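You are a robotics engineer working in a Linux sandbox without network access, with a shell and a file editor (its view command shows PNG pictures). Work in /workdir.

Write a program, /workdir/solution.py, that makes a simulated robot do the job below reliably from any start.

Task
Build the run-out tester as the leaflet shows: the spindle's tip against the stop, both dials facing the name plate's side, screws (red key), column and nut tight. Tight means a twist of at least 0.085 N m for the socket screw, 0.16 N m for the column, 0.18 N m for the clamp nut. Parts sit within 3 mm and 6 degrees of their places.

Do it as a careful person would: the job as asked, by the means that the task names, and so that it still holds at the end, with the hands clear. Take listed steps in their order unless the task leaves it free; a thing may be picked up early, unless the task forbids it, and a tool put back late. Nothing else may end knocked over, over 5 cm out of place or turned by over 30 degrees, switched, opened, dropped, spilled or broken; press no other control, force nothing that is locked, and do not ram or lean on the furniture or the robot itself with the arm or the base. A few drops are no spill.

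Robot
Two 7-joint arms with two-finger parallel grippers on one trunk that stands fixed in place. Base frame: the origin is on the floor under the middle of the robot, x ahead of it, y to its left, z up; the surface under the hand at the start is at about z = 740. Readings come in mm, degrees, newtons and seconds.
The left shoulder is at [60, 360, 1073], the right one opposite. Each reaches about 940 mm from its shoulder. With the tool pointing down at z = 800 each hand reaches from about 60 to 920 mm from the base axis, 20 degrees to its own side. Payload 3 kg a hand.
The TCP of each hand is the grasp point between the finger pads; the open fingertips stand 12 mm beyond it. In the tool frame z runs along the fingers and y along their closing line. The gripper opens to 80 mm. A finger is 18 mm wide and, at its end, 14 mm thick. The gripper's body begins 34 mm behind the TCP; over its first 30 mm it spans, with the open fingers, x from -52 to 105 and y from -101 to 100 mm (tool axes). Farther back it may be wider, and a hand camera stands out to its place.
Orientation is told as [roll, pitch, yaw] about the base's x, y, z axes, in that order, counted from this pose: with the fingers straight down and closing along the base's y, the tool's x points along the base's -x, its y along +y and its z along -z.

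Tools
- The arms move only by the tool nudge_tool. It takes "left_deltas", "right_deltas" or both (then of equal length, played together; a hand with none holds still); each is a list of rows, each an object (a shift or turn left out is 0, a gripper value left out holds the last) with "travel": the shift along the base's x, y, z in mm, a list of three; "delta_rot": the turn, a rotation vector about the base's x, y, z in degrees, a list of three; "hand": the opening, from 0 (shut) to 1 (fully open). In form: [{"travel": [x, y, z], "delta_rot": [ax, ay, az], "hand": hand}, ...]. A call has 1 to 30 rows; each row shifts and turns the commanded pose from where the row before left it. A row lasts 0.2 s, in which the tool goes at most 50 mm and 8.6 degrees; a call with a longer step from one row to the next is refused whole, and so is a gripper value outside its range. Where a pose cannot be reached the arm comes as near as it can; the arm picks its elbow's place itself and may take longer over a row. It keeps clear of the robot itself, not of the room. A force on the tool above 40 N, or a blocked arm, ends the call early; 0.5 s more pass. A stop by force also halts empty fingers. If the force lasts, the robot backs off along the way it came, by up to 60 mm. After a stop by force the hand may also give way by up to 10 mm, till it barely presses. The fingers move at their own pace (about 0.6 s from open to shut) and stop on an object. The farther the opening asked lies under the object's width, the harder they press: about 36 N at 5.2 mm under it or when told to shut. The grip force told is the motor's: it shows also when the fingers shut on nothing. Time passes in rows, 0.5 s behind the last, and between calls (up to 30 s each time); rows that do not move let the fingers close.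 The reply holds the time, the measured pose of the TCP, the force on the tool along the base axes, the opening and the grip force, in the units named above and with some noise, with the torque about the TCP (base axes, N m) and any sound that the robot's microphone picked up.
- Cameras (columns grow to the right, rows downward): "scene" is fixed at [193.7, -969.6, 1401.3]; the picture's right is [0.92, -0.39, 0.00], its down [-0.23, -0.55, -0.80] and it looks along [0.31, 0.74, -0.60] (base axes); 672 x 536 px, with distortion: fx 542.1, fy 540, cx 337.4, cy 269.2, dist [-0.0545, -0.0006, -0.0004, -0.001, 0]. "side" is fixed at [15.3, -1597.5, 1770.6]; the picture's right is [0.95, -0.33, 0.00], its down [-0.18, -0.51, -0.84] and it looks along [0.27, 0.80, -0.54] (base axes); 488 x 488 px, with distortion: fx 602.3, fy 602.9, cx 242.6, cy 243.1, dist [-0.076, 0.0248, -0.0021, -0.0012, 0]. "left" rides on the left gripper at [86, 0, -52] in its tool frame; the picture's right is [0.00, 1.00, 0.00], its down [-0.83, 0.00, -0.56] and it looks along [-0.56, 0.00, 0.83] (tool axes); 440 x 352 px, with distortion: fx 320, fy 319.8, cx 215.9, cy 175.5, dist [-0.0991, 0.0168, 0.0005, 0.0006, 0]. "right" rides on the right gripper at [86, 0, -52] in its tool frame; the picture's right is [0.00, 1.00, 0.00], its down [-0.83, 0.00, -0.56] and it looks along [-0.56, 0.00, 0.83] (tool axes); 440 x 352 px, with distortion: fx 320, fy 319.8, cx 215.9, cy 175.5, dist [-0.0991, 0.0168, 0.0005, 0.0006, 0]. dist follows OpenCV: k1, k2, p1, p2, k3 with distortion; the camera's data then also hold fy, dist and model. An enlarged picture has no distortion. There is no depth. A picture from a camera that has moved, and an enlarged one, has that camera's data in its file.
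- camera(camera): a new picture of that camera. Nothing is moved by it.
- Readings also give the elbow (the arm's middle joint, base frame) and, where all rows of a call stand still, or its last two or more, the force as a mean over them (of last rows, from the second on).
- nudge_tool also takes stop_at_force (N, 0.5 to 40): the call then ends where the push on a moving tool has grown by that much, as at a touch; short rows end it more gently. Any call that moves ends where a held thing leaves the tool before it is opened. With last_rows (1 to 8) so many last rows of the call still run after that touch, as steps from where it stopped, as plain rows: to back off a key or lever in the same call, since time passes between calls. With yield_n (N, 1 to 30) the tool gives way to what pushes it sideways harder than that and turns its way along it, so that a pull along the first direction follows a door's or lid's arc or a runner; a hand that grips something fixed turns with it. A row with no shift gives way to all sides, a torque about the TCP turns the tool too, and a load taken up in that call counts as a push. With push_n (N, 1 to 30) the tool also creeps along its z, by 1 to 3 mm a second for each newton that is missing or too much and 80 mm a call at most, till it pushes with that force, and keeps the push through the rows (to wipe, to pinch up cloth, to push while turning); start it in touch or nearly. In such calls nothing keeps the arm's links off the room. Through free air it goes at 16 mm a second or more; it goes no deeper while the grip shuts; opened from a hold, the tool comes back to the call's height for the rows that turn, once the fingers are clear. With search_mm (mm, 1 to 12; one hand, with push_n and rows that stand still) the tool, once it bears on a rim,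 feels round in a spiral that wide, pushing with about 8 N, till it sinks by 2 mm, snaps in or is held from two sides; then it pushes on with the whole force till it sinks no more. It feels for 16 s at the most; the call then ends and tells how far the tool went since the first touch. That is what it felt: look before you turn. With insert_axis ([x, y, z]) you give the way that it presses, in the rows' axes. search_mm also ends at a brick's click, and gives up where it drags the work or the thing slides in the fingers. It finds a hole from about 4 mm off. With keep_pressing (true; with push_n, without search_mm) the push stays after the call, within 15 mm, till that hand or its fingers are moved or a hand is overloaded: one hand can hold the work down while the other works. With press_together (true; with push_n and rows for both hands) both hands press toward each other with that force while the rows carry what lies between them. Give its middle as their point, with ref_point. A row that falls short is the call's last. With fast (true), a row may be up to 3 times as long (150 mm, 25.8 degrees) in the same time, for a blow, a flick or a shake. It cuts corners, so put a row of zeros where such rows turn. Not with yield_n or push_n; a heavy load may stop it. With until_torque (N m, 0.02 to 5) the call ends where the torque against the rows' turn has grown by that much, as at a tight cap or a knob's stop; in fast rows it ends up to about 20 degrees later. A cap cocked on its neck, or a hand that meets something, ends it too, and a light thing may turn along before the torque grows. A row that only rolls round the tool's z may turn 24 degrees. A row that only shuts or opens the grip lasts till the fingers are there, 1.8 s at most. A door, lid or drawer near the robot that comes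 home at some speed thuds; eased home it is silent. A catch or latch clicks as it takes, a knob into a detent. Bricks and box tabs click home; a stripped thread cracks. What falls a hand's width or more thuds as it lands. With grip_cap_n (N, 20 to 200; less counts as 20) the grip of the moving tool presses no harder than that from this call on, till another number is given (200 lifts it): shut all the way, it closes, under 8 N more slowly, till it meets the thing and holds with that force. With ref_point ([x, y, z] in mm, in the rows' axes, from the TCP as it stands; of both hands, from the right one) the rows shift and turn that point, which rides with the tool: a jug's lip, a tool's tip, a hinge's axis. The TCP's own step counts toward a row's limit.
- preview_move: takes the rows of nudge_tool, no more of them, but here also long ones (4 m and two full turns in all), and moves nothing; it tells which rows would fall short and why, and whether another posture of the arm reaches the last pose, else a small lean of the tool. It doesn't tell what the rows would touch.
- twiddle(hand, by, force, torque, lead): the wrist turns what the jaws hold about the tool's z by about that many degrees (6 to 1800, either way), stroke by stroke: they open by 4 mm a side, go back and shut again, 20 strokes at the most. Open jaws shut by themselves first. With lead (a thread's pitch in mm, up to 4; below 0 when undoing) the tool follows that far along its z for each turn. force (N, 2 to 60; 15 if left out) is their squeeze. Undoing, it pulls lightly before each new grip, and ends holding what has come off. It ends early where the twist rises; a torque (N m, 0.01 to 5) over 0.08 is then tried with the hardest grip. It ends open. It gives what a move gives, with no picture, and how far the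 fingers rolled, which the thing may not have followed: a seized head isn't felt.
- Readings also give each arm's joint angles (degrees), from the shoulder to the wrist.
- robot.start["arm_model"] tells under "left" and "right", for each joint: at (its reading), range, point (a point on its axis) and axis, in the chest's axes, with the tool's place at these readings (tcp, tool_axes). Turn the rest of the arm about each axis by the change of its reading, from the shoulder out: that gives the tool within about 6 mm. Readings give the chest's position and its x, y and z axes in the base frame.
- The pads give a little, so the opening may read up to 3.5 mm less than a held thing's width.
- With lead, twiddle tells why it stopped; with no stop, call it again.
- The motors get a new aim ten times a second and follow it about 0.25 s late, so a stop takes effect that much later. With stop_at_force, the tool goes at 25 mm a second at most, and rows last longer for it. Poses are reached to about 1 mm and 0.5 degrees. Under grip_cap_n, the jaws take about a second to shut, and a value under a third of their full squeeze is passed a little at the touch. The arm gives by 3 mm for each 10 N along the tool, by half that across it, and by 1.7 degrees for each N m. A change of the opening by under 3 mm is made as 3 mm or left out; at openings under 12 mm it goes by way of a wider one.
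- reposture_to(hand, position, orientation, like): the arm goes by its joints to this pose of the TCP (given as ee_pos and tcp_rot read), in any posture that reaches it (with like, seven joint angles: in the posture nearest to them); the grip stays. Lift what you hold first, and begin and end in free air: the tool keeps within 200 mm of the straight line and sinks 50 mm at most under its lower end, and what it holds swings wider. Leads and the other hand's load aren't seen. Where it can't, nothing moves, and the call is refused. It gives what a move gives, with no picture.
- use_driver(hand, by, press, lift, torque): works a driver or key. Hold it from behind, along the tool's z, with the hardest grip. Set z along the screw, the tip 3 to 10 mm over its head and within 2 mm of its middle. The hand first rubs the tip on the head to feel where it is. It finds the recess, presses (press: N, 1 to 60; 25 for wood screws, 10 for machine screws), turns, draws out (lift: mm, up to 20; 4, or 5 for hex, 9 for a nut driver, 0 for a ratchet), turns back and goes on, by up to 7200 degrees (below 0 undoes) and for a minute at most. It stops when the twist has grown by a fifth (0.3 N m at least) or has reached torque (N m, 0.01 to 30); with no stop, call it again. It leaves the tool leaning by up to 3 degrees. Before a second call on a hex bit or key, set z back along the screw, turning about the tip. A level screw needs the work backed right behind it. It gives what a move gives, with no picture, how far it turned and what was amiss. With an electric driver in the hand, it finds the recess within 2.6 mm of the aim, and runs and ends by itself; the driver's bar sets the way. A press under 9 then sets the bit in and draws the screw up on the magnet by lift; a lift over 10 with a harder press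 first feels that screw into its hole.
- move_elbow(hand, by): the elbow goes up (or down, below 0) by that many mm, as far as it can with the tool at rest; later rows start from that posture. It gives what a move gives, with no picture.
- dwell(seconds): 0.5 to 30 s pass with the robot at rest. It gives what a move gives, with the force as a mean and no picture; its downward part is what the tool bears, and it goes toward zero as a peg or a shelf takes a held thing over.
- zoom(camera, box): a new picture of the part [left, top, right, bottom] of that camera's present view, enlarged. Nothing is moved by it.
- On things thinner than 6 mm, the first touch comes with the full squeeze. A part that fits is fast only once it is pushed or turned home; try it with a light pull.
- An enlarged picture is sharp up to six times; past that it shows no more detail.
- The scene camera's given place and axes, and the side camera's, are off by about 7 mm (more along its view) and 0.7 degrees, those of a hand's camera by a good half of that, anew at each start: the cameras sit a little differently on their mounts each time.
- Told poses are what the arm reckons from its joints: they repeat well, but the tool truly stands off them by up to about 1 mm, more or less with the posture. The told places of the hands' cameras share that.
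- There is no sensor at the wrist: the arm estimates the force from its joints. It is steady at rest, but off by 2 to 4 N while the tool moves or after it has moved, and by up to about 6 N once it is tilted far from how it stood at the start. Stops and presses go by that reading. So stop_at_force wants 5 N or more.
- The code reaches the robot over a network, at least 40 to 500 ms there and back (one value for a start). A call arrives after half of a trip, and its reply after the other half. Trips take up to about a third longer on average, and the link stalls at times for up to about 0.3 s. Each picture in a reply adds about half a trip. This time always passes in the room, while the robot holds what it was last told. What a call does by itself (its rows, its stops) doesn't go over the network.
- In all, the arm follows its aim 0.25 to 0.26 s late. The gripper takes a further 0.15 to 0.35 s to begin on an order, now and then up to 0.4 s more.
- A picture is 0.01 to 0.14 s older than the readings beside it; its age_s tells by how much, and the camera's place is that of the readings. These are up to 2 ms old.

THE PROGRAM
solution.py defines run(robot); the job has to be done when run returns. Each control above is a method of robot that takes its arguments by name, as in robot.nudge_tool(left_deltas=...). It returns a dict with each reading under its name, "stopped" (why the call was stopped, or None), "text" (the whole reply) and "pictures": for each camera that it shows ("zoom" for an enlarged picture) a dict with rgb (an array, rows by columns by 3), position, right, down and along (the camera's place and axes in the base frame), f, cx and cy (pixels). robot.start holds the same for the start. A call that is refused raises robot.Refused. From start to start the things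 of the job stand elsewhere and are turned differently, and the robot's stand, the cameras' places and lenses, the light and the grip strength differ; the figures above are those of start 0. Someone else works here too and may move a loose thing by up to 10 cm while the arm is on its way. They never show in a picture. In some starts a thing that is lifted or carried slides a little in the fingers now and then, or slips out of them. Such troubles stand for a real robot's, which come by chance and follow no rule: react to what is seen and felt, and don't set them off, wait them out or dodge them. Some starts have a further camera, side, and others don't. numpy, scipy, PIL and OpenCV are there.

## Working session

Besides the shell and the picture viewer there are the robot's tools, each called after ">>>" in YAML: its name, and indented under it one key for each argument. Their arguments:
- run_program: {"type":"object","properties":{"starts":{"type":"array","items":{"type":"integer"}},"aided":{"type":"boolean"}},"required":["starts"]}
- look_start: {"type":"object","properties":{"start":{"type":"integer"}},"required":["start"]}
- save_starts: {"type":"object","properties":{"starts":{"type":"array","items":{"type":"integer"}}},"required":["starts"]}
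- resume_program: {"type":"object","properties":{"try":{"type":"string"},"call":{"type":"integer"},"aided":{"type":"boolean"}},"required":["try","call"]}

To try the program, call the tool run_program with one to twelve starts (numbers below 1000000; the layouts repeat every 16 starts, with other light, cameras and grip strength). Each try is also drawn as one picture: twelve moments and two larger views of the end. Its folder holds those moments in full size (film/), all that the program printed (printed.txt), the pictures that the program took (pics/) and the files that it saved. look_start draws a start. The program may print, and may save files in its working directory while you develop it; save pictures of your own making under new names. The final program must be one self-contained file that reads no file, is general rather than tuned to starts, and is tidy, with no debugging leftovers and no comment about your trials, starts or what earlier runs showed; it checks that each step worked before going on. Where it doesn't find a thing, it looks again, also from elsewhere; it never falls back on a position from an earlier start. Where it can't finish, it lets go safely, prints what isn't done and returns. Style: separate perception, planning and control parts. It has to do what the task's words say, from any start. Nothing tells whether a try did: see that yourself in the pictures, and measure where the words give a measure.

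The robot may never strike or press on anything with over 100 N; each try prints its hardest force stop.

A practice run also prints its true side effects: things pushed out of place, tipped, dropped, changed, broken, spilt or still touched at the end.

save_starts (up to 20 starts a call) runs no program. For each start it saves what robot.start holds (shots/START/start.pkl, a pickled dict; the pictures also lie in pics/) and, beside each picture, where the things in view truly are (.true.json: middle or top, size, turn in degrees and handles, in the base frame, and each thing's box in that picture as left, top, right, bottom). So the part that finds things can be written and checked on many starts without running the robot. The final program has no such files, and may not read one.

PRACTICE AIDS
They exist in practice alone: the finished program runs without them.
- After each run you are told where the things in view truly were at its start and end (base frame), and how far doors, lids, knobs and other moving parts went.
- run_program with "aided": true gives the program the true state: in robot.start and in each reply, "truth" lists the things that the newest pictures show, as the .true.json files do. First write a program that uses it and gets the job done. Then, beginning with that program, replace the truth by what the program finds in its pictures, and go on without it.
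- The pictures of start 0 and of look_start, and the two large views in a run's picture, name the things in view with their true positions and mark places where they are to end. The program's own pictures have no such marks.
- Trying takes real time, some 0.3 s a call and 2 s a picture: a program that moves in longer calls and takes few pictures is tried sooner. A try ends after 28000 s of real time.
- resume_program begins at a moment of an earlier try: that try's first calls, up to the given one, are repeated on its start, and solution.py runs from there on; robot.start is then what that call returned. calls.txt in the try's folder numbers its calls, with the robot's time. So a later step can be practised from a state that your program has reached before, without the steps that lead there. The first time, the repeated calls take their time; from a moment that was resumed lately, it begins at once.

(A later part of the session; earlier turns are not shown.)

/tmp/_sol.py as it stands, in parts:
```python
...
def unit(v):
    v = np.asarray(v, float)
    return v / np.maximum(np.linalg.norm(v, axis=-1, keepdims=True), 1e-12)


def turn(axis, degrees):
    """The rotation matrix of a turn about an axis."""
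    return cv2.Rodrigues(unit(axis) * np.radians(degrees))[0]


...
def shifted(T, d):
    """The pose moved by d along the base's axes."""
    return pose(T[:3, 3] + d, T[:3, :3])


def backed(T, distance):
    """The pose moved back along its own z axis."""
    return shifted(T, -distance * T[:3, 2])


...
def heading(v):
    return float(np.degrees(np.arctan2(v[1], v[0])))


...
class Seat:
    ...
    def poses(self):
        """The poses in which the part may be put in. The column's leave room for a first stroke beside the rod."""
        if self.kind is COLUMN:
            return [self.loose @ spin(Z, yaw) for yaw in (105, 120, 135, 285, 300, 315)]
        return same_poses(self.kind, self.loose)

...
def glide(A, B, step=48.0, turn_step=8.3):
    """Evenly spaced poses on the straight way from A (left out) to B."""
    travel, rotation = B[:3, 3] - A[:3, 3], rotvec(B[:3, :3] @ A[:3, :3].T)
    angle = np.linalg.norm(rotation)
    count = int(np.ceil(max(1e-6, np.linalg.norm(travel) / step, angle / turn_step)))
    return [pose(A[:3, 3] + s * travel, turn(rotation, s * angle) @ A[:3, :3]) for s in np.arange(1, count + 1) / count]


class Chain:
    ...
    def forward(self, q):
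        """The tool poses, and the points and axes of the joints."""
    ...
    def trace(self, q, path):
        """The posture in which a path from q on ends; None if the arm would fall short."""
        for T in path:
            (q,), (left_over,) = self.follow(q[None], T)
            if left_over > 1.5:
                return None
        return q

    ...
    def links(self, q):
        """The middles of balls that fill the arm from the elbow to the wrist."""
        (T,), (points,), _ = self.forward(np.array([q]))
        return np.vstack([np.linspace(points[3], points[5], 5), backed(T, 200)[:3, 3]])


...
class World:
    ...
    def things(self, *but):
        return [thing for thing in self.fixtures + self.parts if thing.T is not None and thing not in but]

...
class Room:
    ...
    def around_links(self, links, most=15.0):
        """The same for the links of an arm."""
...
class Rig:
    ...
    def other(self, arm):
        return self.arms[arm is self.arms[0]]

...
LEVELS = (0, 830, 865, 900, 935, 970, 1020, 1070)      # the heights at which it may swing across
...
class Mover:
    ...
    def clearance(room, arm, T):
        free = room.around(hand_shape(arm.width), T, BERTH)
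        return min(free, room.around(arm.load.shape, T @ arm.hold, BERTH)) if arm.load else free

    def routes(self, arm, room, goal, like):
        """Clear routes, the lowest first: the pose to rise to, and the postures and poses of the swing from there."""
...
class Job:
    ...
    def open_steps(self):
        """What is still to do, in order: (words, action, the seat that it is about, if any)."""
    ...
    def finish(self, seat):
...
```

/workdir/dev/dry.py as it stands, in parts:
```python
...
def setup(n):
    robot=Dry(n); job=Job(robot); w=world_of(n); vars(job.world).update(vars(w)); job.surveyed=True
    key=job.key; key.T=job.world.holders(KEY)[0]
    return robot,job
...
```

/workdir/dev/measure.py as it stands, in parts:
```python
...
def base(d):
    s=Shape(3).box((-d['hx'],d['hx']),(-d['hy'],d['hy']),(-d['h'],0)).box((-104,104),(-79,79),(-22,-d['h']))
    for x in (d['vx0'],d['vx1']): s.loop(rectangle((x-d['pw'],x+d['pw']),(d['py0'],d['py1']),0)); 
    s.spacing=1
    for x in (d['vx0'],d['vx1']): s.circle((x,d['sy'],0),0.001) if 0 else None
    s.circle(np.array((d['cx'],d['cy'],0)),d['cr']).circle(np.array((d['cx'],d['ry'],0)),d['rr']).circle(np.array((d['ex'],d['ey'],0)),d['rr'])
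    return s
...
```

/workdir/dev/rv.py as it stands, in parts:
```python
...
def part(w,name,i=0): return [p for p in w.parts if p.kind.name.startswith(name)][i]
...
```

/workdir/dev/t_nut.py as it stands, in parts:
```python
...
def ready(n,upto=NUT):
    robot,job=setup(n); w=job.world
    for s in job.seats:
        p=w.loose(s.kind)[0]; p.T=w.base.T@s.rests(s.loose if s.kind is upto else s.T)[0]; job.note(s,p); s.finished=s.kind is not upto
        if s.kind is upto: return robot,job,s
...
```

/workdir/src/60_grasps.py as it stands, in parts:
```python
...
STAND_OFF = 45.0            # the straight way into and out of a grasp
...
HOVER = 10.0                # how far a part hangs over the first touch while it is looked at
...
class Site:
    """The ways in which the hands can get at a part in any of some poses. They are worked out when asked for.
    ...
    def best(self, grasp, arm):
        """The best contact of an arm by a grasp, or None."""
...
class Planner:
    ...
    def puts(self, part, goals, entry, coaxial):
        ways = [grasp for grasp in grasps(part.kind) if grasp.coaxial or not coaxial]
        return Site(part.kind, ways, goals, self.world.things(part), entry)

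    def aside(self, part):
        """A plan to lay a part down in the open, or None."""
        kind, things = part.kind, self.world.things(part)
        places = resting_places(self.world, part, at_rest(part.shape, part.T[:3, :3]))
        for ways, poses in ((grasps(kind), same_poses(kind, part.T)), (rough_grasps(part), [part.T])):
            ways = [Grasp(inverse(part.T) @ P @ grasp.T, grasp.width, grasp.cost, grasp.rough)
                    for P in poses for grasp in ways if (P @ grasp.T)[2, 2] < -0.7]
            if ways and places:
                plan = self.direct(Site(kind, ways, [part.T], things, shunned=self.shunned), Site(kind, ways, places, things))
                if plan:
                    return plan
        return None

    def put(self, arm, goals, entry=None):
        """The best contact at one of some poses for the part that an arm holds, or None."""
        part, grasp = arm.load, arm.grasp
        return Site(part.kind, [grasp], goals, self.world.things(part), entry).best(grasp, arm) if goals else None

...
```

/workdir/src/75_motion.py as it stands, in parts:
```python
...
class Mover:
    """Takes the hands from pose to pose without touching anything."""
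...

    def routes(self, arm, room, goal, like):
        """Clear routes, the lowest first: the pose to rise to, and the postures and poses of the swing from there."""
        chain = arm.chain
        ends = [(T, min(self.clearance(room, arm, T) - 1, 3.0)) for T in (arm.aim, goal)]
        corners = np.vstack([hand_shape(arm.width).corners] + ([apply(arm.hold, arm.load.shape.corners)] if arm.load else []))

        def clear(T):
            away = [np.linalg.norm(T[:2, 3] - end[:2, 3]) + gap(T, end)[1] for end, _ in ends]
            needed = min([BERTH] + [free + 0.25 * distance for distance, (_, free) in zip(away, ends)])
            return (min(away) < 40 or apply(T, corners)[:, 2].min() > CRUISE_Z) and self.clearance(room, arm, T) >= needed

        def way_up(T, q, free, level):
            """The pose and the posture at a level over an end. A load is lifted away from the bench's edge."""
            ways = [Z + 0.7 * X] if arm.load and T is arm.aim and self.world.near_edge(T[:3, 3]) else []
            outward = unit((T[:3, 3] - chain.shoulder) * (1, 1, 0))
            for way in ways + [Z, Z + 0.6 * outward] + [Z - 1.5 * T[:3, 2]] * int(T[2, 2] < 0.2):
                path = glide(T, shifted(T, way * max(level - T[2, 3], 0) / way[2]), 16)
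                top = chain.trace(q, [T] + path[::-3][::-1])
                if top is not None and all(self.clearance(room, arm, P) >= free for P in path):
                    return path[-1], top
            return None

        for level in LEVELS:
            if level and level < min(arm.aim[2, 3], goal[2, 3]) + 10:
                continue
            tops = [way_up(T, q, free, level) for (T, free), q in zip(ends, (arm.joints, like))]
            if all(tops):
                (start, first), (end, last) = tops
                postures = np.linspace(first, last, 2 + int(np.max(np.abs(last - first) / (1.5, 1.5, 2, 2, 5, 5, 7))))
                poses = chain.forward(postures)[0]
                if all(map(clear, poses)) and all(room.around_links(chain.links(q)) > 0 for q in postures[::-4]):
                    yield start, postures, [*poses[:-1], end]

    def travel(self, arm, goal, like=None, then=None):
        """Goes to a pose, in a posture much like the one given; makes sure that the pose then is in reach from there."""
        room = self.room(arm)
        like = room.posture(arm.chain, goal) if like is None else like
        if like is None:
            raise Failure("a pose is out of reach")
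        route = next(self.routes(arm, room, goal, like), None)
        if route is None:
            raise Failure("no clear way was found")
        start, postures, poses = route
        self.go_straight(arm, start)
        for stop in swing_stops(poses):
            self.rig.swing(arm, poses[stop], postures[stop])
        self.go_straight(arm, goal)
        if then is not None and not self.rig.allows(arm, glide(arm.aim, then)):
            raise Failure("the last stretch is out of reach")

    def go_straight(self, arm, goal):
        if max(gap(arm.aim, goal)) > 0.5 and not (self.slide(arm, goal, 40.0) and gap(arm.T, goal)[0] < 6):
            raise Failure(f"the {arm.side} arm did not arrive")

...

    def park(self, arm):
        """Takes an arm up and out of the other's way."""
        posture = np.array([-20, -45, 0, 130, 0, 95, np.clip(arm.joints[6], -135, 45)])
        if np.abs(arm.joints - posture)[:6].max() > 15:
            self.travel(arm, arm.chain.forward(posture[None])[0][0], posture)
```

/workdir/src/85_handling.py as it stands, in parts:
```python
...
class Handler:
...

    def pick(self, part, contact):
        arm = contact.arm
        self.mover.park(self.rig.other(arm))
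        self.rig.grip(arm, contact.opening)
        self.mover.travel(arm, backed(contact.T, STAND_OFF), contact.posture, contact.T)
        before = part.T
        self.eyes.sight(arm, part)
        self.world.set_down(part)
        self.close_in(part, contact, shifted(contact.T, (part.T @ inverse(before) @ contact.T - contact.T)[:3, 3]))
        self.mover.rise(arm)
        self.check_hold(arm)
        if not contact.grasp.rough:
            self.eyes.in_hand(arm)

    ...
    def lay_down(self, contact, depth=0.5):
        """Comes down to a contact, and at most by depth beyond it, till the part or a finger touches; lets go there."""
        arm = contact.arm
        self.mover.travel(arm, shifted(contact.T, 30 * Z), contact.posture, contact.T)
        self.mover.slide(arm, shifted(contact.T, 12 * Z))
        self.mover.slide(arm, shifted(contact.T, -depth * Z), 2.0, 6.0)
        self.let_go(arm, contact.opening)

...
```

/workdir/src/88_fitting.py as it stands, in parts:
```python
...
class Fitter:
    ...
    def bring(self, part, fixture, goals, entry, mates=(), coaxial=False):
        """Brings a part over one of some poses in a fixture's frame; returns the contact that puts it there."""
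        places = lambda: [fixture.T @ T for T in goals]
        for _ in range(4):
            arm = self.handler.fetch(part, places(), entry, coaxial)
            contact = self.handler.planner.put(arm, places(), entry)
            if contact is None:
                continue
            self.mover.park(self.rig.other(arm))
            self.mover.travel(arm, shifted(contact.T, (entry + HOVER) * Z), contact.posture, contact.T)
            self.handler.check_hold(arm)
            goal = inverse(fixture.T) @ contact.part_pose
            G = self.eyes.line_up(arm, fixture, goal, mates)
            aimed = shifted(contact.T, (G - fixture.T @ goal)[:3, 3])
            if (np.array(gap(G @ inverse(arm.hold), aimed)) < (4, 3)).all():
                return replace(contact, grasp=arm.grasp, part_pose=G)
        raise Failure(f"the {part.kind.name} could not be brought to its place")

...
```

```bash
cd /workdir && cat dev/t_nut.py dev/lib.py dev/edit.py dev/lg.py dev/cmp.py && cat src/50_kinematics.py
```

```text
import sys; sys.path.insert(0,'/workdir/dev'); from dry import *
def ready(n,upto=NUT):
    robot,job=setup(n); w=job.world
    for s in job.seats:
        p=w.loose(s.kind)[0]; p.T=w.base.T@s.rests(s.loose if s.kind is upto else s.T)[0]; job.note(s,p); s.finished=s.kind is not upto
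        if s.kind is upto: return robot,job,s
if __name__=='__main__':
  for n in map(int,sys.argv[1:]):
    robot,job,s=ready(n); print('==',n,'base',job.world.base.T[:2,3].round(),round(heading(job.world.base.T[:3,0])))
    for k in range(3):
        try: job.finish(s); break
        except Failure as e:
            NOTES.append(f'FAIL {e} '+'>'.join(x.name for x in traceback.extract_tb(e.__traceback__)[2:]))
            job.recover((),False)
    print('  ',NOTES,robot.bad[:1]); NOTES.clear()
import sys, glob, pickle, json, numpy as np, cv2
def load(upto='99'):
    src=''.join(open(f).read()+'\n\n' for f in sorted(glob.glob('/workdir/src/*.py')) if f.split('/')[-1][:2]<=upto)
    open('/tmp/_sol.py','w').write(src)
    g={'__name__':'sol'}
    import types; m=types.ModuleType('sol'); sys.modules['sol']=m
    exec(compile(src,'/tmp/_sol.py','exec'),m.__dict__)
    return m
def draw(view,things,k=2,others=(),crop=None,size=300):
    import sol
    im=view.rgb; off=np.zeros(2)
    if crop is not None:
        c=view.project(crop[0]); h=crop[1]*view.scale(crop[0]); k=size/(2*h); off=c-h
        im=cv2.warpAffine(im,np.array([[k,0,-k*off[0]],[0,k,-k*off[1]]]),(size,size),flags=cv2.INTER_CUBIC)
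    else: im=cv2.resize(im,None,fx=k,fy=k,interpolation=cv2.INTER_CUBIC); off=np.array([.5/k-.5]*2)
    im=im.copy()
    cols=[(255,0,0),(0,255,0),(0,255,255),(255,0,255),(255,255,0)]
    for i,t in enumerate(things):
        if t.T is None: continue
        p,_=t.shape.outline(sol.apply(sol.inverse(t.T),view.eye)); p=sol.apply(t.T,p)
        for q in view.project(p[view.sees(p,[o for o in others if o is not t])]):
            q=(q-off)*k; cv2.circle(im,(int(q[0]*16),int(q[1]*16)),10,cols[i%5],-1,cv2.LINE_AA,4)
    return im
def grid(ims,cols,out='/tmp/m.png'):
    H=max(i.shape[0] for i in ims);W=max(i.shape[1] for i in ims)
    M=np.zeros((H*((len(ims)+cols-1)//cols),W*cols,3),np.uint8)
    for k,i in enumerate(ims): M[H*(k//cols):H*(k//cols)+i.shape[0],W*(k%cols):W*(k%cols)+i.shape[1]]=i
    cv2.imwrite(out,M[:,:,::-1])
def survey(n):
    f=glob.glob(f'/workdir/runs/00[78]_start{16+n}/log.pkl')[0]
    return pickle.load(open(f,'rb'))
def truth(n):
    out=[]
    for f in sorted(glob.glob(f'/workdir/shots/{n%16}/pics/*.true.json')):
        for t in json.load(open(f))['things']:
            if not any(t['name']==o['name'] and t['centre']==o['centre'] for o in out): out.append(t)
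    return out
def sub(p,*pairs):
    s=open(p).read()
    for a,b in pairs:
        assert s.count(a)==1,(p,s.count(a),a)
        s=s.replace(a,b)
    open(p,'w').write(s)
"""lg.py run [from [to]] [pattern]: a compact log"""
import sys,re,glob
run=sys.argv[1]; nums=[int(a) for a in sys.argv[2:] if a.isdigit()]; pat=[a for a in sys.argv[2:] if not a.isdigit()]
a,b=(nums+[0,10**6][len(nums):])
for l in open(glob.glob(f'/workdir/runs/{run}/log.txt')[0]):
    l=re.sub(r'stops so far: \d+, the hardest at \d+ N( \| )?','',l.rstrip()); m=re.match(r'\[(\d+) t(\d+) c\d+\] *',l)
    if m:
        if not a<=int(m[1])<=b: continue
        l=f'{m[1]} '+l[m.end():]
    if re.search(r"(\{\}|\{'stop_at_force': [\d.]+\}) F .*:: $",l) and max(abs(float(x)) for x in re.search(r'F \[(.*?)\]',l)[1].split(','))<7: continue
    l=re.sub(r"'hand'.*'torque': [\d.]+|, 'insert_axis': \[0, 0, -1\]|nudge_tool |\(left hand\)|\(right hand\)|stop_at_|socket ",'',l); l=re.sub(r' +',' ',l)
    if not pat or re.search(pat[0],l): print(l[:int(pat[1][1:]) if pat[1:] else 170])
"""cmp.py run.. : last state against the start truth"""
import sys; sys.path.insert(0,'/workdir/dev'); from rv import *; from truth import truth
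for run in sys.argv[1:]:
    f=sorted(glob.glob(f'/workdir/runs/{run}/state_*.pkl'),key=lambda f:int(f.split('_')[-1][:-4]))[-1]
    w=world_of(pickle.load(open(f,'rb'))); T=truth(int(run.split('start')[1])); out=[]
    for p in w.parts+w.boards:
        c=[x for x in T if p.kind.name.split()[-1] in x['name'] and (p.kind.name.split()[0] in x['name'] or p.kind is KEY)]
        if p.T is None: out.append(p.kind.name+' MISSING'); continue
        if not c: continue
        d=min((np.array(x['centre'])-p.centre for x in c),key=np.linalg.norm)
        if np.linalg.norm(d[:2] if p in w.boards else d)>2.2: out.append(f'{p.kind.name} {d.round(1)}')
    print(run,out,[t.kind.name for t in w.scenery])
# ======================================================================================
# Planning: what the arms can reach
# ======================================================================================

DOWN = np.diag([-1.0, 1.0, -1.0])       # the tool with its fingers straight down, at yaw 0
LINK_RADIUS = 72.0
FOLDED = 230.0      # the wrist's distance from the shoulder when the elbow is all but shut


def tool_rotation(yaw, pitch=0.0):
    """Fingers down, turned by yaw; a pitch above 0 raises the camera's side."""
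    return turn(Z, yaw) @ turn(Y, pitch) @ DOWN


def glide(A, B, step=48.0, turn_step=8.3):
    """Evenly spaced poses on the straight way from A (left out) to B."""
    travel, rotation = B[:3, 3] - A[:3, 3], rotvec(B[:3, :3] @ A[:3, :3].T)
    angle = np.linalg.norm(rotation)
    count = int(np.ceil(max(1e-6, np.linalg.norm(travel) / step, angle / turn_step)))
    return [pose(A[:3, 3] + s * travel, turn(rotation, s * angle) @ A[:3, :3]) for s in np.arange(1, count + 1) / count]


class Chain:
    """The joints of one arm. forward and follow work on many postures at once."""

    SEEDS = np.array([(0, 10, 0, 130, 0, 40, roll) for roll in (-170, -45, 80)], float)

    def __init__(self, model, chest):
        self.rest = np.array(model["at"], float)
        self.low, self.high = np.array(model["range"], float).T
        self.points = apply(chest, model["point"])
        self.axes = unit(model["axis"]) @ chest[:3, :3].T
        u, _, vt = np.linalg.svd(np.array(model["tool_axes"], float).T)
        self.tool = chest @ pose(model["tcp"], u @ vt)
        self.shoulder, self.wrist = self.points[1], apply(inverse(self.tool), self.points[5])
        self.solved = {}

    def forward(self, q):
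        """The tool poses, and the points and axes of the joints."""
        R, p = np.tile(np.eye(3), (len(q), 1, 1)), np.zeros((len(q), 3))
        points, axes = [], []
        for j, angle in enumerate(np.radians(q - self.rest).T):
            points.append(R @ self.points[j] + p)
            axes.append(R @ self.axes[j])
            x, y, z = self.axes[j]
            K = np.array([[0, -z, y], [z, 0, -x], [-y, x, 0]])
            R = R @ (np.eye(3) + np.sin(angle)[:, None, None] * K + (1 - np.cos(angle))[:, None, None] * (K @ K))
            p = points[-1] - R @ self.points[j]
        T = np.tile(np.eye(4), (len(q), 1, 1))
        T[:, :3, :3], T[:, :3, 3] = R, p
        return T @ self.tool, np.stack(points, 1), np.stack(axes, 1)

    def follow(self, q, target, iterations=4, ease=0.0):
        """Small joint steps toward a pose: the new joints, and what is left over in mm.

        With ease, the steps also lead away from the joints' ends and keep the elbow up."""
        for left in range(iterations, -1, -1):
            T, points, axes = self.forward(q)
            turn_left = Rotation.from_matrix(target[:3, :3] @ T[:, :3, :3].transpose(0, 2, 1)).as_rotvec()
            error = np.hstack([(target[:3, 3] - T[:, :3, 3]) / 300, turn_left])
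            if not left or (np.abs(error).max() < 3e-4 and not ease):
                return q, 300 * np.linalg.norm(error, axis=1)
            J = np.concatenate([np.cross(axes, T[:, None, :3, 3] - points) / 300, axes], axis=2)
            free = J * np.clip(np.minimum(q - self.low, self.high - q) / 5, 0.05, 1)[:, :, None]
            wish = ease * np.radians(np.clip(q, self.low + 25, self.high - 25) - q - q * (0, 0, 0.5, 0, 0.2, 0, 0))
            error -= np.einsum("nj,nji->ni", wish, J)
            step = free @ np.linalg.solve(J.transpose(0, 2, 1) @ free + 1e-3 * np.eye(6), error[:, :, None])
            step = np.degrees(step[:, :, 0] + wish)
            step /= np.maximum(np.abs(step).max(axis=1, keepdims=True) / 30, 1)
            q = np.clip(q + step, self.low, self.high)

    def trace(self, q, path):
        """The posture in which a path from q on ends; None if the arm would fall short."""
        for T in path:
            (q,), (left_over,) = self.follow(q[None], T)
            if left_over > 1.5:
                return None
        return q

    def margin(self, q):
        """How far the joints are from their ends. With the wrist straight, its two rolls count as one."""
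        margin, roll = np.minimum(q - self.low, self.high - q), q[..., 6] + q[..., 4] * np.maximum(np.cos(np.radians(q[..., 5])), 0)
        margin[..., 6] = np.minimum(margin[..., 6], np.minimum(roll - self.low[6], self.high[6] - roll))
        return margin

    def strain(self, q):
        """How awkward postures are; 0 is easy."""
        return (np.maximum(25 - self.margin(q).min(axis=-1), 0) / 14) ** 2 + (q[..., 2] / 70) ** 2 \
            + (q[..., 4] / 110) ** 2 + np.maximum(70 - q[..., 3], 0) / 20

    def cramped(self, T):
        """Whether the elbow would have to shut too far at a pose, or on the way up from it."""
        flange = apply(T, self.wrist[2] * Z)
        away = flange + np.hypot(*self.wrist[:2]) * frame(T[:3, 2], self.shoulder - flange)[:, 0] - self.shoulder
        return np.linalg.norm([*away[:2], max(away[2], 0)]) < FOLDED

    def postures(self, T):
        """The postures that reach a pose, or one much like it; the easiest first."""
        if self.cramped(T):
            return self.SEEDS[:0]
        key = (*np.rint(T[:3, 3] / 20), *np.rint(T[:3, 1:3].ravel() * 12))
        if key not in self.solved:
            q, left_over = self.follow(self.follow(self.SEEDS, T, 11, ease=1.0)[0], T)
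            q = q[(left_over < 1.5) & (self.margin(q) > (10, 8, 10, 3, 10, 8, 10)).all(axis=1)]
            self.solved[key] = q[np.argsort(self.strain(q))]
        return self.solved[key]

    def links(self, q):
        """The middles of balls that fill the arm from the elbow to the wrist."""
        (T,), (points,), _ = self.forward(np.array([q]))
        return np.vstack([np.linspace(points[3], points[5], 5), backed(T, 200)[:3, 3]])
```

```bash
cd /workdir && cat > /tmp/t1.py <<'E'
import sys; sys.path.insert(0,'/workdir/dev'); from t_nut import *
n=int(sys.argv[1])
robot,job,s=ready(n); job.finish(s); print(NOTES)
for a in job.rig.arms:
    print(a.side,a.T[:3,3].round(),a.T[:3,2].round(2),a.joints.round())
m=job.mover
for arm in job.rig.arms:
    posture = np.array([-20, -45, 0, 130, 0, 95, np.clip(arm.joints[6], -135, 45)]); goal=arm.chain.forward(posture[None])[0][0]
    room=m.room(arm); print(arm.side,'routes',len(list(m.routes(arm,room,goal,posture))),'clear',m.clearance(room,arm,arm.aim),goal[:3,3].round())
    T=arm.aim;q=arm.joints
    outward = unit((T[:3, 3] - arm.chain.shoulder) * (1, 1, 0))
    for level in LEVELS[1:]:
        out=[]
        for way in [Z, Z + 0.6 * outward,Z - 1.5 * T[:3, 2]]:
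            path = glide(T, shifted(T, way * max(level - T[2, 3], 0) / way[2]), 16)
            top = arm.chain.trace(q, [T] + path[::-3][::-1])
            out.append((top is not None,round(min(m.clearance(room, arm, P) for P in path))))
            if top is not None:
                ps=np.linspace(top,posture,20); P=arm.chain.forward(ps)[0]
                out.append(('sw',round(min(m.clearance(room,arm,x) for x in P)),round(min(room.around_links(arm.chain.links(x)) for x in ps))))
        print(level,out)
E
python /tmp/t1.py 4; python /tmp/t1.py 9
```

```text
['steady 3s right 120.0 left lean82 c0.4 camz1.0']
left [350.  16. 829.] [ 0.77  0.62 -0.14] [ 77.  37.  -3. 124. -65.  88. -18.]
right [438. 117. 907.] [ 0.  0. -1.] [ 56.  22.  -4. 114.   2.  44. -67.]
left routes 0 clear 8.056812643144866 [ 340.  462. 1263.]
830 [(True, 9), ('sw', -78, -109), (True, 8), ('sw', -77, -109), (True, 9), ('sw', -78, -109)]
865 [(True, 13), ('sw', -90, -94), (True, 11), ('sw', -82, -91), (True, 13), ('sw', -83, -110)]
900 [(True, 14), ('sw', -90, -106), (True, 11), ('sw', -81, -102), (True, 13), ('sw', -80, -116)]
935 [(True, 10), ('sw', -84, -117), (True, 8), ('sw', -74, -116), (True, 13), ('sw', -78, -101)]
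970 [(True, -11), ('sw', -102, -115), (True, -11), ('sw', -89, -108), (True, 13), ('sw', -79, -135)]
1020 [(True, -41), ('sw', -91, -113), (True, -10), ('sw', -80, -87), (True, 13), ('sw', -80, -98)]
1070 [(True, -71), ('sw', -98, -124), (True, -9), ('sw', -61, -108), (True, 13), ('sw', -76, -117)]
right routes 5 clear 14.0 [ 340. -462. 1263.]
830 [(True, 14), ('sw', 14, 15), (True, 14), ('sw', 14, 15), (True, 14), ('sw', 14, 15)]
865 [(True, 14), ('sw', 14, 15), (True, 14), ('sw', 14, 15), (True, 14), ('sw', 14, 15)]
900 [(True, 14), ('sw', 14, 15), (True, 14), ('sw', 14, 15), (True, 14), ('sw', 14, 15)]
935 [(True, 14), ('sw', 14, 15), (True, 14), ('sw', 14, 15), (True, 14), ('sw', 14, 15)]
970 [(True, 14), ('sw', 14, 15), (True, 14), ('sw', 14, 15), (True, 14), ('sw', 14, 15)]
1020 [(True, 14), ('sw', 14, 15), (True, 14), ('sw', 14, 15), (True, 14), ('sw', 14, 15)]
1070 [(True, 14), ('sw', 14, 15), (True, 14), ('sw', 14, 15), (True, 14), ('sw', 14, 15)]
['steady 3s right 112.5 left lean82 c0.5 camz1.0']
left [400.  25. 828.] [ 0.83  0.54 -0.14] [ 73.  36.  -5. 126. -75.  84. -18.]
right [514. 104. 907.] [ 0.  0. -1.] [ 51.  28.  -6. 104.   4.  48. -44.]
left routes 0 clear 10.916238599567919 [ 340.  462. 1263.]
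830 [(True, 13), ('sw', -81, -112), (True, 13), ('sw', -81, -112), (True, 13), ('sw', -81, -114)]
865 [(True, 14), ('sw', -89, -122), (True, 14), ('sw', -92, -123), (True, 14), ('sw', -98, -126)]
900 [(True, 14), ('sw', -94, -131), (True, 14), ('sw', -98, -121), (True, 14), ('sw', -91, -100)]
935 [(True, 9), ('sw', -89, -112), (True, 8), ('sw', -98, -117), (True, 14), ('sw', -94, -120)]
970 [(True, -12), ('sw', -88, -97), (True, -17), ('sw', -88, -115), (True, 14), ('sw', -99, -105)]
1020 [(True, -42), ('sw', -78, -112), (True, -23), ('sw', -73, -110), (True, 14), ('sw', -90, -125)]
1070 [(True, -58), ('sw', -78, -105), (True, -24), ('sw', -81, -108), (True, 14), ('sw', -104, -100)]
right routes 5 clear 14.0 [ 340. -462. 1263.]
830 [(True, 14), ('sw', 14, 15), (True, 14), ('sw', 14, 15), (True, 14), ('sw', 14, 15)]
865 [(True, 14), ('sw', 14, 15), (True, 14), ('sw', 14, 15), (True, 14), ('sw', 14, 15)]
900 [(True, 14), ('sw', 14, 15), (True, 14), ('sw', 14, 15), (True, 14), ('sw', 14, 15)]
935 [(True, 14), ('sw', 14, 15), (True, 14), ('sw', 14, 15), (True, 14), ('sw', 14, 15)]
970 [(True, 14), ('sw', 14, 15), (True, 14), ('sw', 14, 15), (True, 14), ('sw', 14, 15)]
1020 [(True, 14), ('sw', 14, 15), (True, 14), ('sw', 14, 15), (True, 14), ('sw', 14, 15)]
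1070 [(True, 14), ('sw', 14, 15), (True, 14), ('sw', 14, 15), (True, 14), ('sw', 14, 15)]
```

```bash
cd /workdir && python - <<'E'
import sys; sys.path.insert(0,'dev'); from edit import sub
sub('src/75_motion.py',('''    def park(self, arm):
        """Takes an arm up and out of the other's way."""
        posture = np.array([-20, -45, 0, 130, 0, 95, np.clip(arm.joints[6], -135, 45)])
''','''    def park(self, arm):
        """Takes an arm up and out of the other's way; where the other hems it in, that goes first."""
        try:
            self.retire(arm)
        except Failure:
            self.retire(self.rig.other(arm))
            self.retire(arm)

    def retire(self, arm):
        posture = np.array([-20, -45, 0, 130, 0, 95, np.clip(arm.joints[6], -135, 45)])
'''))
E
cat > /tmp/t2.py <<'E'
import sys; sys.path.insert(0,'/workdir/dev'); from dry import *
n=int(sys.argv[1]); robot,job=setup(n); m=job.mover
_tr=Mover.travel
def tr(s,arm,goal,like=None,then=None):
    try: return _tr(s,arm,goal,like,then)
    except Failure as e:
        room=s.room(arm); print('FAIL',arm.side,'from',arm.aim[:3,3].round(),arm.aim[:3,2].round(2),arm.joints.round(),'to',goal[:3,3].round(),goal[:3,2].round(2),like.round(),[s.clearance(room,arm,T) for T in (arm.aim,goal)])
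        for level in LEVELS[1:]:
            tops=[]
            for T,q in ((arm.aim,arm.joints),(goal,like)):
                outward = unit((T[:3, 3] - arm.chain.shoulder) * (1, 1, 0)); out=[]
                for way in [Z, Z + 0.6 * outward,Z - 1.5 * T[:3, 2]]:
                    path = glide(T, shifted(T, way * max(level - T[2, 3], 0) / way[2]), 16)
                    top = arm.chain.trace(q, [T] + path[::-3][::-1])
                    out.append((top is not None,round(min(m.clearance(room, arm, P) for P in path))))
                    if way is Z: tops.append(top)
                print(level,out,end=' ')
            if all(t is not None for t in tops):
                ps=np.linspace(*tops,30); P=arm.chain.forward(ps)[0]
                print('sw',round(min(m.clearance(room,arm,x) for x in P)),round(min(room.around_links(arm.chain.links(x)) for x in ps)),end='')
            print()
        raise SystemExit
Mover.travel=tr
print(job.world.base.T[:3,3].round(),heading(job.world.base.T[:3,0]))
for words,action,args in iter(lambda: next(job.open_steps(),None),None):
    print(words); action(*args); print(NOTES); NOTES.clear()
E
V=1 python /tmp/t2.py 7
```

```text
[577.  45. 760.] -94.80387456282882
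put in the vee block
['plan vee block tilt0 0s 0.0 l w14 o26 lean0 c0.0 | l w14 o26 lean0 c0.0']
put in the vee block
FAIL left from [464. 317. 817.] [ 0.26  0.01 -0.97] [ 13.  12.   3. 160.  39.  -8. -22.] to [552.  10. 797.] [-0.02 -0.26 -0.97] [ 24.  36.  11. 118.  21.  21. -82.] [np.float64(11.037332866032784), np.float64(9.999901221013488)]
830 [(True, 14), (True, 14), (True, 14)] 830 [(True, 14), (True, 14), (True, 14)] sw -7 15
865 [(False, 14), (True, 8), (False, 14)] 865 [(True, 14), (True, 14), (True, 14)] 
900 [(False, 14), (True, 0), (False, 14)] 900 [(True, 14), (True, 14), (True, 14)] 
935 [(False, 14), (True, 1), (False, 14)] 935 [(True, 14), (True, 14), (True, 14)] 
970 [(False, 14), (True, 2), (False, 14)] 970 [(True, 14), (True, 14), (True, 14)] 
1020 [(False, 14), (True, 0), (False, 14)] 1020 [(True, 14), (True, 14), (True, 14)] 
1070 [(False, 14), (True, 1), (False, 14)] 1070 [(True, 14), (True, 14), (True, 14)] 
```

```bash
cd /workdir && python - <<'E'
import sys; sys.path.insert(0,'dev'); from edit import sub
sub('src/75_motion.py',
('''    def routes(self, arm, room, goal, like):
        """Clear routes, the lowest first: the pose to rise to, and the postures and poses of the swing from there."""
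        chain = arm.chain
        ends = [(T, min(self.clearance(room, arm, T) - 1, 3.0)) for T in (arm.aim, goal)]
''','''    def outsets(self, arm, room):
        """Poses and postures to set out from: the arm's own, and then those a clear step to the side."""
        yield arm.aim, arm.joints
        free = min(self.clearance(room, arm, arm.aim) - 1, 3.0)
        for length, yaw in itertools.product((45, 90), range(0, 360, 45)):
            path = glide(arm.aim, shifted(arm.aim, length * (turn(Z, yaw) @ X + 0.3 * Z)), 8)
            q = arm.chain.trace(arm.joints, path[::-3][::-1])
            if q is not None and all(self.clearance(room, arm, T) >= free for T in path):
                yield path[-1], q

    def routes(self, arm, room, outset, joints, goal, like):
        """Clear routes, the lowest first: the poses that lead up, and the postures and poses of the swing from there."""
        chain = arm.chain
        ends = [(T, min(self.clearance(room, arm, T) - 1, 3.0)) for T in (outset, goal)]
'''),
('arm.load and T is arm.aim and','arm.load and T is outset and'),
('level < min(arm.aim[2, 3], goal[2, 3]) + 10','level < min(outset[2, 3], goal[2, 3]) + 10'),
('zip(ends, (arm.joints, like))]','zip(ends, (joints, like))]'),
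('yield start, postures, [*poses[:-1], end]','yield (outset, start), postures, [*poses[:-1], end]'),
('''        route = next(self.routes(arm, room, goal, like), None)
''','''        outsets = itertools.islice(self.outsets(arm, room), 9)
        route = next((route for outset in outsets for route in self.routes(arm, room, *outset, goal, like)), None)
'''),
('''        start, postures, poses = route
        self.go_straight(arm, start)
''','''        way_up, postures, poses = route
        for T in way_up:
            self.go_straight(arm, T)
'''))
sub('src/85_handling.py',
('''    def pick(self, part, contact):
''','''    def approach(self, contact, T):
        """Travels to the pose T before a contact. One that cannot be got to is shunned from then on."""
        try:
            self.mover.travel(contact.arm, T, contact.posture, contact.T)
        except Failure:
            self.planner.shunned.append((contact.arm, contact.T))
            raise

    def pick(self, part, contact):
'''),
('self.mover.travel(arm, backed(contact.T, STAND_OFF), contact.posture, contact.T)','self.approach(contact, backed(contact.T, STAND_OFF))'),
('self.mover.travel(arm, shifted(contact.T, 30 * Z), contact.posture, contact.T)','self.approach(contact, shifted(contact.T, 30 * Z))'))
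sub('src/88_fitting.py',
('self.mover.travel(arm, shifted(contact.T, (entry + HOVER) * Z), contact.posture, contact.T)','self.handler.approach(contact, shifted(contact.T, (entry + HOVER) * Z))'))
sub('src/60_grasps.py',
('return Site(part.kind, ways, goals, self.world.things(part), entry)\n','return Site(part.kind, ways, goals, self.world.things(part), entry, self.shunned)\n'),
('Site(kind, ways, [part.T], things, shunned=self.shunned), Site(kind, ways, places, things))','*(Site(kind, ways, at, things, shunned=self.shunned) for at in ([part.T], places)))'),
('return Site(part.kind, [grasp], goals, self.world.things(part), entry).best(grasp, arm) if goals else None','return Site(part.kind, [grasp], goals, self.world.things(part), entry, self.shunned).best(grasp, arm) if goals else None'))
E
(V=1 timeout 100 python /tmp/t2.py 7 | head -12) ; cat dev/show.py dev/rv.py dev/why.py dev/whynot.py; cat src/20_models.py
```

```text
[577.  45. 760.] -94.80387456282882
put in the vee block
['plan vee block tilt0 0s 0.0 l w14 o26 lean0 c0.0 | l w14 o26 lean0 c0.0']
put in the vee block
['plan vee block tilt0 0s 2.2 l w30 o42 lean15 c0.7 | l w30 o42 lean15 c0.7']
put in the socket screw
['plan socket screw tilt82 4s 8.2 l w6 o18 lean8 c0.1 | r w10 o22 lean0 c0.0 HO lean52']
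put in the socket screw
['plan socket screw tilt82 1s None', 'aside socket screw 1s 4.5 l w23 o35 lean0 c0.0 | l w23 o35 lean2 c0.2 rough', 'plan socket screw tilt82 3s 7.7 l w6 o18 lean8 c0.2 | r w10 o22 lean0 c0.0 HO lean52']
tighten the socket screw
['plan key tilt0 0s 0.0 l w15 o27 lean0 c0.0 | l w15 o27 lean0 c0.0']
tighten the socket screw
import sys; sys.path.insert(0,'dev'); from t_fix import *
ims=[]
KINDS={k.name:k for k in PARTS+(BASE,VEE_BOARD,GAUGE_BOARD)}
for a in sys.argv[1:]:
    n,name=a.split(':'); n=int(n); d,cams,V=views_of(n); th,mo=pickle.load(open(f'/workdir/data/fix{n}.pkl','rb'))
    for c,m in zip(cams.values(),mo): c.mount=m
    for v in V: v.place()
    th=[Thing(KINDS[k],T) for k,T in th if T is not None]
    tr=[t for t in truth(n) if t['name'].startswith(name)]
    for u in tr:
        c=np.array(u['centre']); vs=(2,4,6) if c[1]>th[0].T[1,3] else (3,5,7)
        ims+=[draw(V[i],[t for t in th[3:] if np.linalg.norm(t.centre-c)<80],others=th,crop=(c,max(u['size'])*.6+12),size=290) for i in vs]
grid(ims,6)
"""Replay helpers for views.pkl of a run."""
import sys,time; sys.path.insert(0,'/workdir/dev'); from lib import *
S=load(); from sol import *
KINDS={k.name:k for k in PARTS+(BASE,VEE_BOARD,GAUGE_BOARD,LEAFLET)}
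def records(run):
    out=[]; f=open(glob.glob(f'/workdir/runs/{run}/views.pkl')[0],'rb')
    while True:
        try: out.append(pickle.load(f))
        except EOFError: return out
def _thing(k,T): return Thing(KINDS[k] if isinstance(k,str) else Kind('rag',Shape(8,SOFT).solid(k),SOFT),T)
def world_of(d):
    th=[_thing(*t) for t in d['things']]; w=World(); n=len(w.parts); nb=d.get('nb',2)
    w.base,w.boards,w.scenery,w.parts=th[0],th[1:1+nb],th[1+nb:-n],th[-n:]; w.built=[w.parts[i] for i in d.get('built',[])]
    return w
def view_of(d,cam=None):
    c=cam or Camera(d.get('place',CAMERA_IN_TOOL[:3,3]))
    if not cam: c.mount,c.bench=d['mount'],d['bench']
    v=View({**d['pic'],'rgb':cv2.imdecode(d['pic']['rgb'],1)},c,[Thing(hand_kind(round(w)),T) for w,T in d['hands'][::1 if d['side']=='left' else -1]]); v.n=d['n']; v.side=d['side']
    return v
def between(R,a,b): return [d for d in R if a<=d['n']<=b]
def evid(w,views,*but): return Evidence(views,[t for t in w.fixtures if t.kind.colour!=SOFT],w.known(*but))
def part(w,name,i=0): return [p for p in w.parts if p.kind.name.startswith(name)][i]
if __name__=='__main__':
    ims=[]
    for spec in sys.argv[1:]:   # run:a:b[:name[:i]]
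        run,a,b,*nm=spec.split(':'); 
        for d in between(records(run),int(a),int(b)):
            w=world_of(d); v=view_of(d); th=[t for t in w.things() if t.kind.colour!=SOFT]
            if nm and nm[0]=='raw': im=v.rgb.copy()
            else: im=draw(v,[part(w,nm[0],int(nm[1]) if nm[1:] else 0)] if nm else th,1,th)
            cv2.putText(im,f"{run[-2:]}:{d['n']}",(3,14),0,0.5,(255,255,0)); ims.append(im)
    grid(ims,min(3,len(ims)) if len(ims)!=4 else 2)
import sys; sys.path.insert(0,'dev'); from t_plan import *
from collections import Counter
def why(n,kind,idx):
    w,arms=world_of(n); P=Planner(w,arms); k=0
    for kd,T,rise,co in SEATS:
        ps=[p for p in w.loose(kd) if p.T is not None]
        if not ps: continue
        part=ps[0]
        if kd is kind:
            if k==idx: break
            k+=1
        part.T=w.base.T@T; w.built.append(part)
    ways=grasps(kind); print('--',n,kind.name,'lowest',apply(part.T,part.shape.corners)[:,2].min().round(1))
    for name,poses,lc,r in (('take',same_poses(kind,part.T),.5,20),('put',same_poses(kind,w.base.T@T),1.6,rise)):
        s=Site(kind,ways,poses,w.things(part),lc,r); C=Counter()
        for g in range(len(ways)):
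            if name=='put' and s.least[g]>.5: continue
            ok=any(s.fit(g,p)[0]<np.inf for p in np.flatnonzero(s.bounds[g]<np.inf))
            if ok:
                G=ways[g].T; C[(ways[g].width,round(G[2,3]),round(angle_between(G[:3,2],-Z)),''.join(a.side[0] for a in arms if s.best(g,a)))]+=1
        print(name,sorted(C)[:28])
for a in sys.argv[1:]:
    n,k,i=a.split(':'); why(int(n),globals()[k],int(i))
"""Dry run that explains the first 'no clear way'."""
import sys; sys.path.insert(0,'/workdir/dev'); from dry import *
_tr=Mover.travel
def tr(s,arm,goal,like=None,then=None):
    try: return _tr(s,arm,goal,like,then)
    except Failure as e:
        if 'no clear' not in str(e) or then is None and like is None: raise
        room=s.room(arm); ch=arm.chain; like=room.posture(ch,goal) if like is None else like
        print(' from',arm.side,arm.aim[:3,3].round(),arm.aim[:3,2].round(2),arm.joints.round(),'free %.1f'%s.clearance(room,arm,arm.aim),'load',arm.load and arm.load.kind.name)
        print(' to  ',goal[:3,3].round(),goal[:3,2].round(2),like.round(),'free %.1f'%s.clearance(room,arm,goal))
        for nm,T,q in (('start',arm.aim,arm.joints),('goal',goal,like)):
            out=[]
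            for level in LEVELS[1:]:
                path=glide(T,shifted(T,Z*max(level-T[2,3],0)),16); top=ch.trace(q,[T]+path[::-3][::-1])
                out.append(f"{level}:{'ok' if top is not None else 'SHORT'}/{min(s.clearance(room,arm,P) for P in path):.0f}")
            print('  ',nm,*out)
        for level in LEVELS[3::2]:
            tops=[ch.trace(q,[T]+glide(T,shifted(T,Z*max(level-T[2,3],0)))) for T,q in ((arm.aim,arm.joints),(goal,like))]
            if all(t is not None for t in tops):
                P=np.linspace(*tops,25); Ts=ch.forward(P)[0]
                print('   swing',level,'clear %.0f'%min(s.clearance(room,arm,T) for T in Ts),'links %.0f'%min(room.around_links(ch.links(q)) for q in P),'lowest %.0f'%Ts[:,2,3].min())
        raise StopIteration
Mover.travel=tr
for n in map(int,sys.argv[1:]):
    robot,rig,w,mover,eyes,h,f=setup(n); print('== layout',n)
    try:
      for seat in SEATS:
        ps=[p for p in w.loose(seat.kind) if p.T is not None]
        if not ps: continue
        part=ps[0]
        if seat.kind is SCREW: w.built.append(part)
        else:
            try: f.release(f.put_in(part,seat,seat.kind in (COLUMN,NUT)),seat)
            except Failure: [a.holds(None) for a in rig.arms]; w.built.append(part)
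        part.T=w.base.T@seat.T
    except StopIteration: print('  at',seat.kind.name)
# ======================================================================================
# Models: the kit, its surroundings and the hand. A part's z axis points up once it is built in
# ======================================================================================

DARK, LIGHT, GREEN, GOLD, BLUE, RED, WOOD, BENCH, GREY = COLOURS = range(9)
SOFT = -1       # stands for the colour of cloth, which may be brushed

TABLE_Z, BOARD_Z, BASE_Z = 740.0, 750.0, 762.0
POCKET_XS, POCKET_DEPTH, VEE_Y, SCREW_Y = (-50.0, 38.0), 5.0, -22.0, -51.0
COLUMN_XY, ROD_XY, STOP_XY = (-6.0, 48.0), (-6.0, 14.0), (-72.5, VEE_Y)
KEY_BLOCK_HEIGHT = 50.0
ARM_FLANK = (-36.0, -70.0, 3.0)     # the spot on the gauge arm that leads when the nut drags it round


def base_shape():
    shape = Shape(3, GREY).box((-100, 100), (-75, 75), (-14, 0)).box((-104, 104), (-79, 79), (-22, -14))
    shape.spacing = 1.5
    for x in POCKET_XS:
        shape.loop(rectangle((x - 7.3, x + 7.3), (-60.3, -6.7), 0))
    for xy, radius in ((COLUMN_XY, 4.9), (ROD_XY, 4.1), (STOP_XY, 4.1)):
        shape.hole((*xy, 0), radius)
    return shape


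def vee_board_shape():
    shape = Shape(4, WOOD).box((-135, 135), (-155, 155), (-10, 0))
    shape.box((-110, 110), (11, 39), (0, 20.5)).box((60, 110), (-104, -76), (0, KEY_BLOCK_HEIGHT))
    for x, ys in itertools.product((-50, 34), ((94, 104.5), (115.5, 126))):
        shape.box((x - 4, x + 4), ys, (0, 25))
    shape.spacing = 2
    return shape.hole((-85, 25, 20.5), 3.3).hole((-35, 25, 20.5), 3.3)


def gauge_board_shape():
    shape = Shape(4, WOOD).box((-135, 135), (-155, 155), (-10, 0))
    shape.box((-110, 110), (96.5, 124.5), (0, 46)).box((50, 110), (2, 38), (0, 16.5))
    for x in (-86.5, -20):
        shape.box((x - 4, x + 4), (-135, -50.5), (0, 10))
    shape.spacing = 2
    for x, y, radius, height in ((0, 20, 8, 12), (-70, 20, 3.5, 5), (80.5, -90.5, 3.5, 5)):
        shape.turned((radius, 0, height, 0, 0), centre=(x, y, 0))
    for centre, radius in (((-70, 110.5, 46), 4.5), ((0, 110.5, 46), 4.5), ((80, 20, 16.5), 5.4)):
        shape.hole(centre, radius)
    return shape


def leaflet_shape():
    sheet = rectangle((-210, 210), (0, 297), 0) @ turn(X, 63).T
    return Shape(8, GREY).loop(sheet).solid(np.vstack([sheet, rectangle((-210, 210), (0, 135), 0)]))


def vee_shape():
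    profile = [(15, 0), (15, 34), (7, 34), (0, 27), (-7, 34), (-15, 34), (-15, 9.4), (-38, 9.4), (-38, 0)]
    shape = Shape(1.2, GREEN).prism([(-7, y, z) for y, z in profile], X * 14, [(0, 1, 2, 3), (0, 3, 4, 5, 6), (0, 6, 7, 8)])
    return shape.circle(np.array([0, -29, 9.4]), 3.3).circle(np.array([0, -29, 0]), 3.3)


def arm_shape():
    outline = [(-16, 16), (16, 16), (16, -60), (36, -60), (36, -80), (-36, -80), (-36, -60), (-16, -60)]
    shape = Shape(2, BLUE).prism([(x, y, 0) for x, y in outline], Z * 12, [(0, 1, 2, 7), (3, 4, 5, 6)])
    for (x, y, radius), z in itertools.product(((0, 0, 9.3), (0, -34, 4.3), (-23, -70, 4.2), (23, -70, 4.2)), (0, 12)):
        shape.circle(np.array([x, y, z]), radius)
    return shape


def dial_shape():
    shape = Shape(1.5, LIGHT).turned((20, -9, 6.6, 0.7, 0), (18.8, 8.5, 9.2, 0, 0), axis=-Y)
    shape.turned((7, -26, -19, 0.4, 0), (4, -48, -26, 0.8, 0), (1.6, -68, -48, 1, 0))
    return shape.paint(DARK).turned((21, 6.6, 9, 0, 0.4), axis=-Y).turned((3.25, 19.5, 28, 0, 0.5))


def key_shape():
    return Shape(2, RED).rounded_box((-33, 33), (-7.5, 7.5), (97, 112), 4).paint(DARK).turned((2.6, 0, 97, 0, 0))


def ring_shape(colour, bore, *sections):
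    shape = Shape(1.2, colour).turned(*sections)
    return shape.circle(Z * sections[0][1], bore).circle(Z * sections[-1][2], bore)


@dataclass(eq=False)
class Kind:
    """A sort of thing. round: alike all round its z axis; flip: an axis about which half a turn changes nothing."""
    name: str
    shape: Shape
    colour: int
    count: int = 1
    round: bool = False
    flip: np.ndarray = None

    def likenesses(self, T):
        """The poses that look just like T, the most upright first; turns of a round thing are left out."""
        if self.flip is None:
            return [T]
        flipped = T @ pose(self.shape.centre) @ spin(self.flip, 180) @ pose(-self.shape.centre)
        return [T, flipped] if T[2, 2] >= flipped[2, 2] - 1e-9 else [flipped, T]


@dataclass(eq=False)
class Thing:
    """Something in the room. T is its pose, or None while its place is not known."""
    kind: Kind
    T: np.ndarray = None
    score: float = 0.0

    @property
    def shape(self):
        return self.kind.shape

    @property
    def centre(self):
        return apply(self.T, self.shape.centre)

    def distance_to(self, other):
        points = np.vstack([self.shape.skin[::3], self.shape.cores])
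        return float(other.shape.distance(apply(inverse(other.T) @ self.T, points)).min())


BASE = Kind("base", base_shape(), GREY)
VEE_BOARD = Kind("vee board", vee_board_shape(), WOOD)
GAUGE_BOARD = Kind("gauge board", gauge_board_shape(), WOOD)
LEAFLET = Kind("leaflet", leaflet_shape(), GREY)
VEE = Kind("vee block", vee_shape(), GREEN, count=2)
SCREW = Kind("socket screw", Shape(0.7, DARK).turned((2.85, 0, 16, 0.8, 0), (4.95, 16, 22, 0.3, 0.5)),
             DARK, count=2, round=True)
KEY = Kind("key", key_shape(), RED)
ROD = Kind("guide rod", Shape(1.5, LIGHT).turned((4, 0, 100, 1, 1)), LIGHT, round=True, flip=X)
STOP = Kind("end stop", Shape(1.2, GOLD).turned((4, 0, 14, 1, 0), (6, 14, 52, 0, 0.8)), GOLD, round=True)
SPINDLE = Kind("spindle", Shape(1.5, LIGHT).turned((4, 0, 114, 1, 0), (5.9, 114, 140, 0.5, 1)), LIGHT, round=True)
COLUMN = Kind("column", Shape(1.5, LIGHT).turned((4.8, -12.5, 0, 1, 0), (14.3, 0, 12, 0.7, 0.7), (9, 12, 73, 0, 1),
                                                 (3.8, 73, 94, 0, 1)), LIGHT, round=True)
SLEEVE = Kind("sleeve", ring_shape(DARK, 9.4, (14, 0, 50, 0.6, 0.6)), DARK, round=True, flip=X)
ARM = Kind("gauge arm", arm_shape(), BLUE, flip=Y)
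WASHER = Kind("washer", ring_shape(GOLD, 4.4, (14, 0, 8, 0.6, 0.6)), GOLD, round=True, flip=X)
NUT = Kind("clamp nut", ring_shape(DARK, 4.1, (10, 0, 5, 0.5, 0), (16.2, 5, 20, 0.7, 0.7)), DARK, round=True)
DIAL = Kind("dial", dial_shape(), LIGHT, count=2)
PARTS = (ARM, KEY, VEE, STOP, WASHER, DIAL, COLUMN, SPINDLE, ROD, SLEEVE, NUT, SCREW)
HOME = {kind: VEE_BOARD if kind in (VEE, SCREW, KEY, ROD, STOP, SPINDLE) else GAUGE_BOARD for kind in PARTS}

# Where the boards hold a part when it is stowed.
HOLDERS = {
    KEY: [(VEE_BOARD, pose((85, -90, 0)))],
    ROD: [(VEE_BOARD, pose((85, 25, 0)))],
    STOP: [(VEE_BOARD, pose((25, 25, 6)))],
    SPINDLE: [(VEE_BOARD, pose((-70, 110, 20), frame(X, Y)))],
    SCREW: [(VEE_BOARD, pose((x, 25, 4.5))) for x in (-85, -35)],
    ARM: [(GAUGE_BOARD, pose((-20, -92.5, 10), turn(Z, -90)))],
    COLUMN: [(GAUGE_BOARD, pose((80, 20, 16.5)))],
    DIAL: [(GAUGE_BOARD, pose((x, 110.5, 72), turn(Z, yaw))) for x in (-70, 0) for yaw in (0, 180)],
}
PLAY_IN_HOLDER = ((1.5, 1.5, 0.5), (0.5, 0.5, 4))       # along and about the base's axes

FULL_OPENING = 80.0
CAMERA_IN_TOOL = pose((86, 0, -52), frame((-0.5623, 0, 0.8269), Y))

# Edges on the side of a fingertip that faces the camera, as (mm from the pad's face, z) at both ends.
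FINGER_MARKS = (((9.2, -5), (9.2, 7)), ((14.3, -5), (14.3, 7)), ((1, 8.95), (8, 8.95)), ((10, 9.15), (13, 9.15)),
                ((1, -6.2), (6.5, -6.2)))


def hand_shape(opening):
    """The gripper, its camera and the last link, in the tool's frame. Its edges are marks on the fingertips."""
    return hand_kind(round(opening)).shape


@lru_cache(maxsize=None)
def hand_kind(opening):
    shape = Shape(3, DARK)
    for sign in (-1, 1):
        def slab(half_x, inner, outer, z):
            return rectangle((-half_x, half_x), (sign * (opening / 2 + inner), sign * (opening / 2 + outer)), z)
        shape.solid(np.vstack([slab(6.5, 0, 13, 12), slab(9, 0, 14.5, 9.5), slab(9, 0, 14.5, -6)]))
        shape.solid(np.vstack([slab(9, 6, 14.5, -6), slab(10.5, 16, 26, -23)]))
        shape.solid(np.vstack([slab(10.5, 11, 26, -23), slab(10.5, 11, 26, -34)]))
    shape.box((-21, 21), (-102, 102), (-100, -34)).box((-52, -21), (-15, 15), (-100, -40))
    shape.solid(np.array([(x, y, z) for y in (-14, 14) for x, z in ((90, -46), (112, -68), (96, -83), (73, -62))]))
    shape.solid(np.array([(x, y, z) for y in (-7, 7) for x, z in ((21, -89), (21, -104), (80, -66), (85, -78))]))
    shape.turned((46, -215, -100, 0, 0)).box((-15, 15), (-104, -60), (-122, -100))
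    shape.solid(np.vstack([rectangle((0, 100), (-32, 32), z) for z in (-148, -110)]) @ turn(Z, 135).T)
    shape.spacing = 0.8
    for sign, ends in itertools.product((-1, 1), FINGER_MARKS):
        shape.line(*((9, sign * (opening / 2 + y), z) for y, z in ends))
    return Kind("hand", shape, DARK)
```

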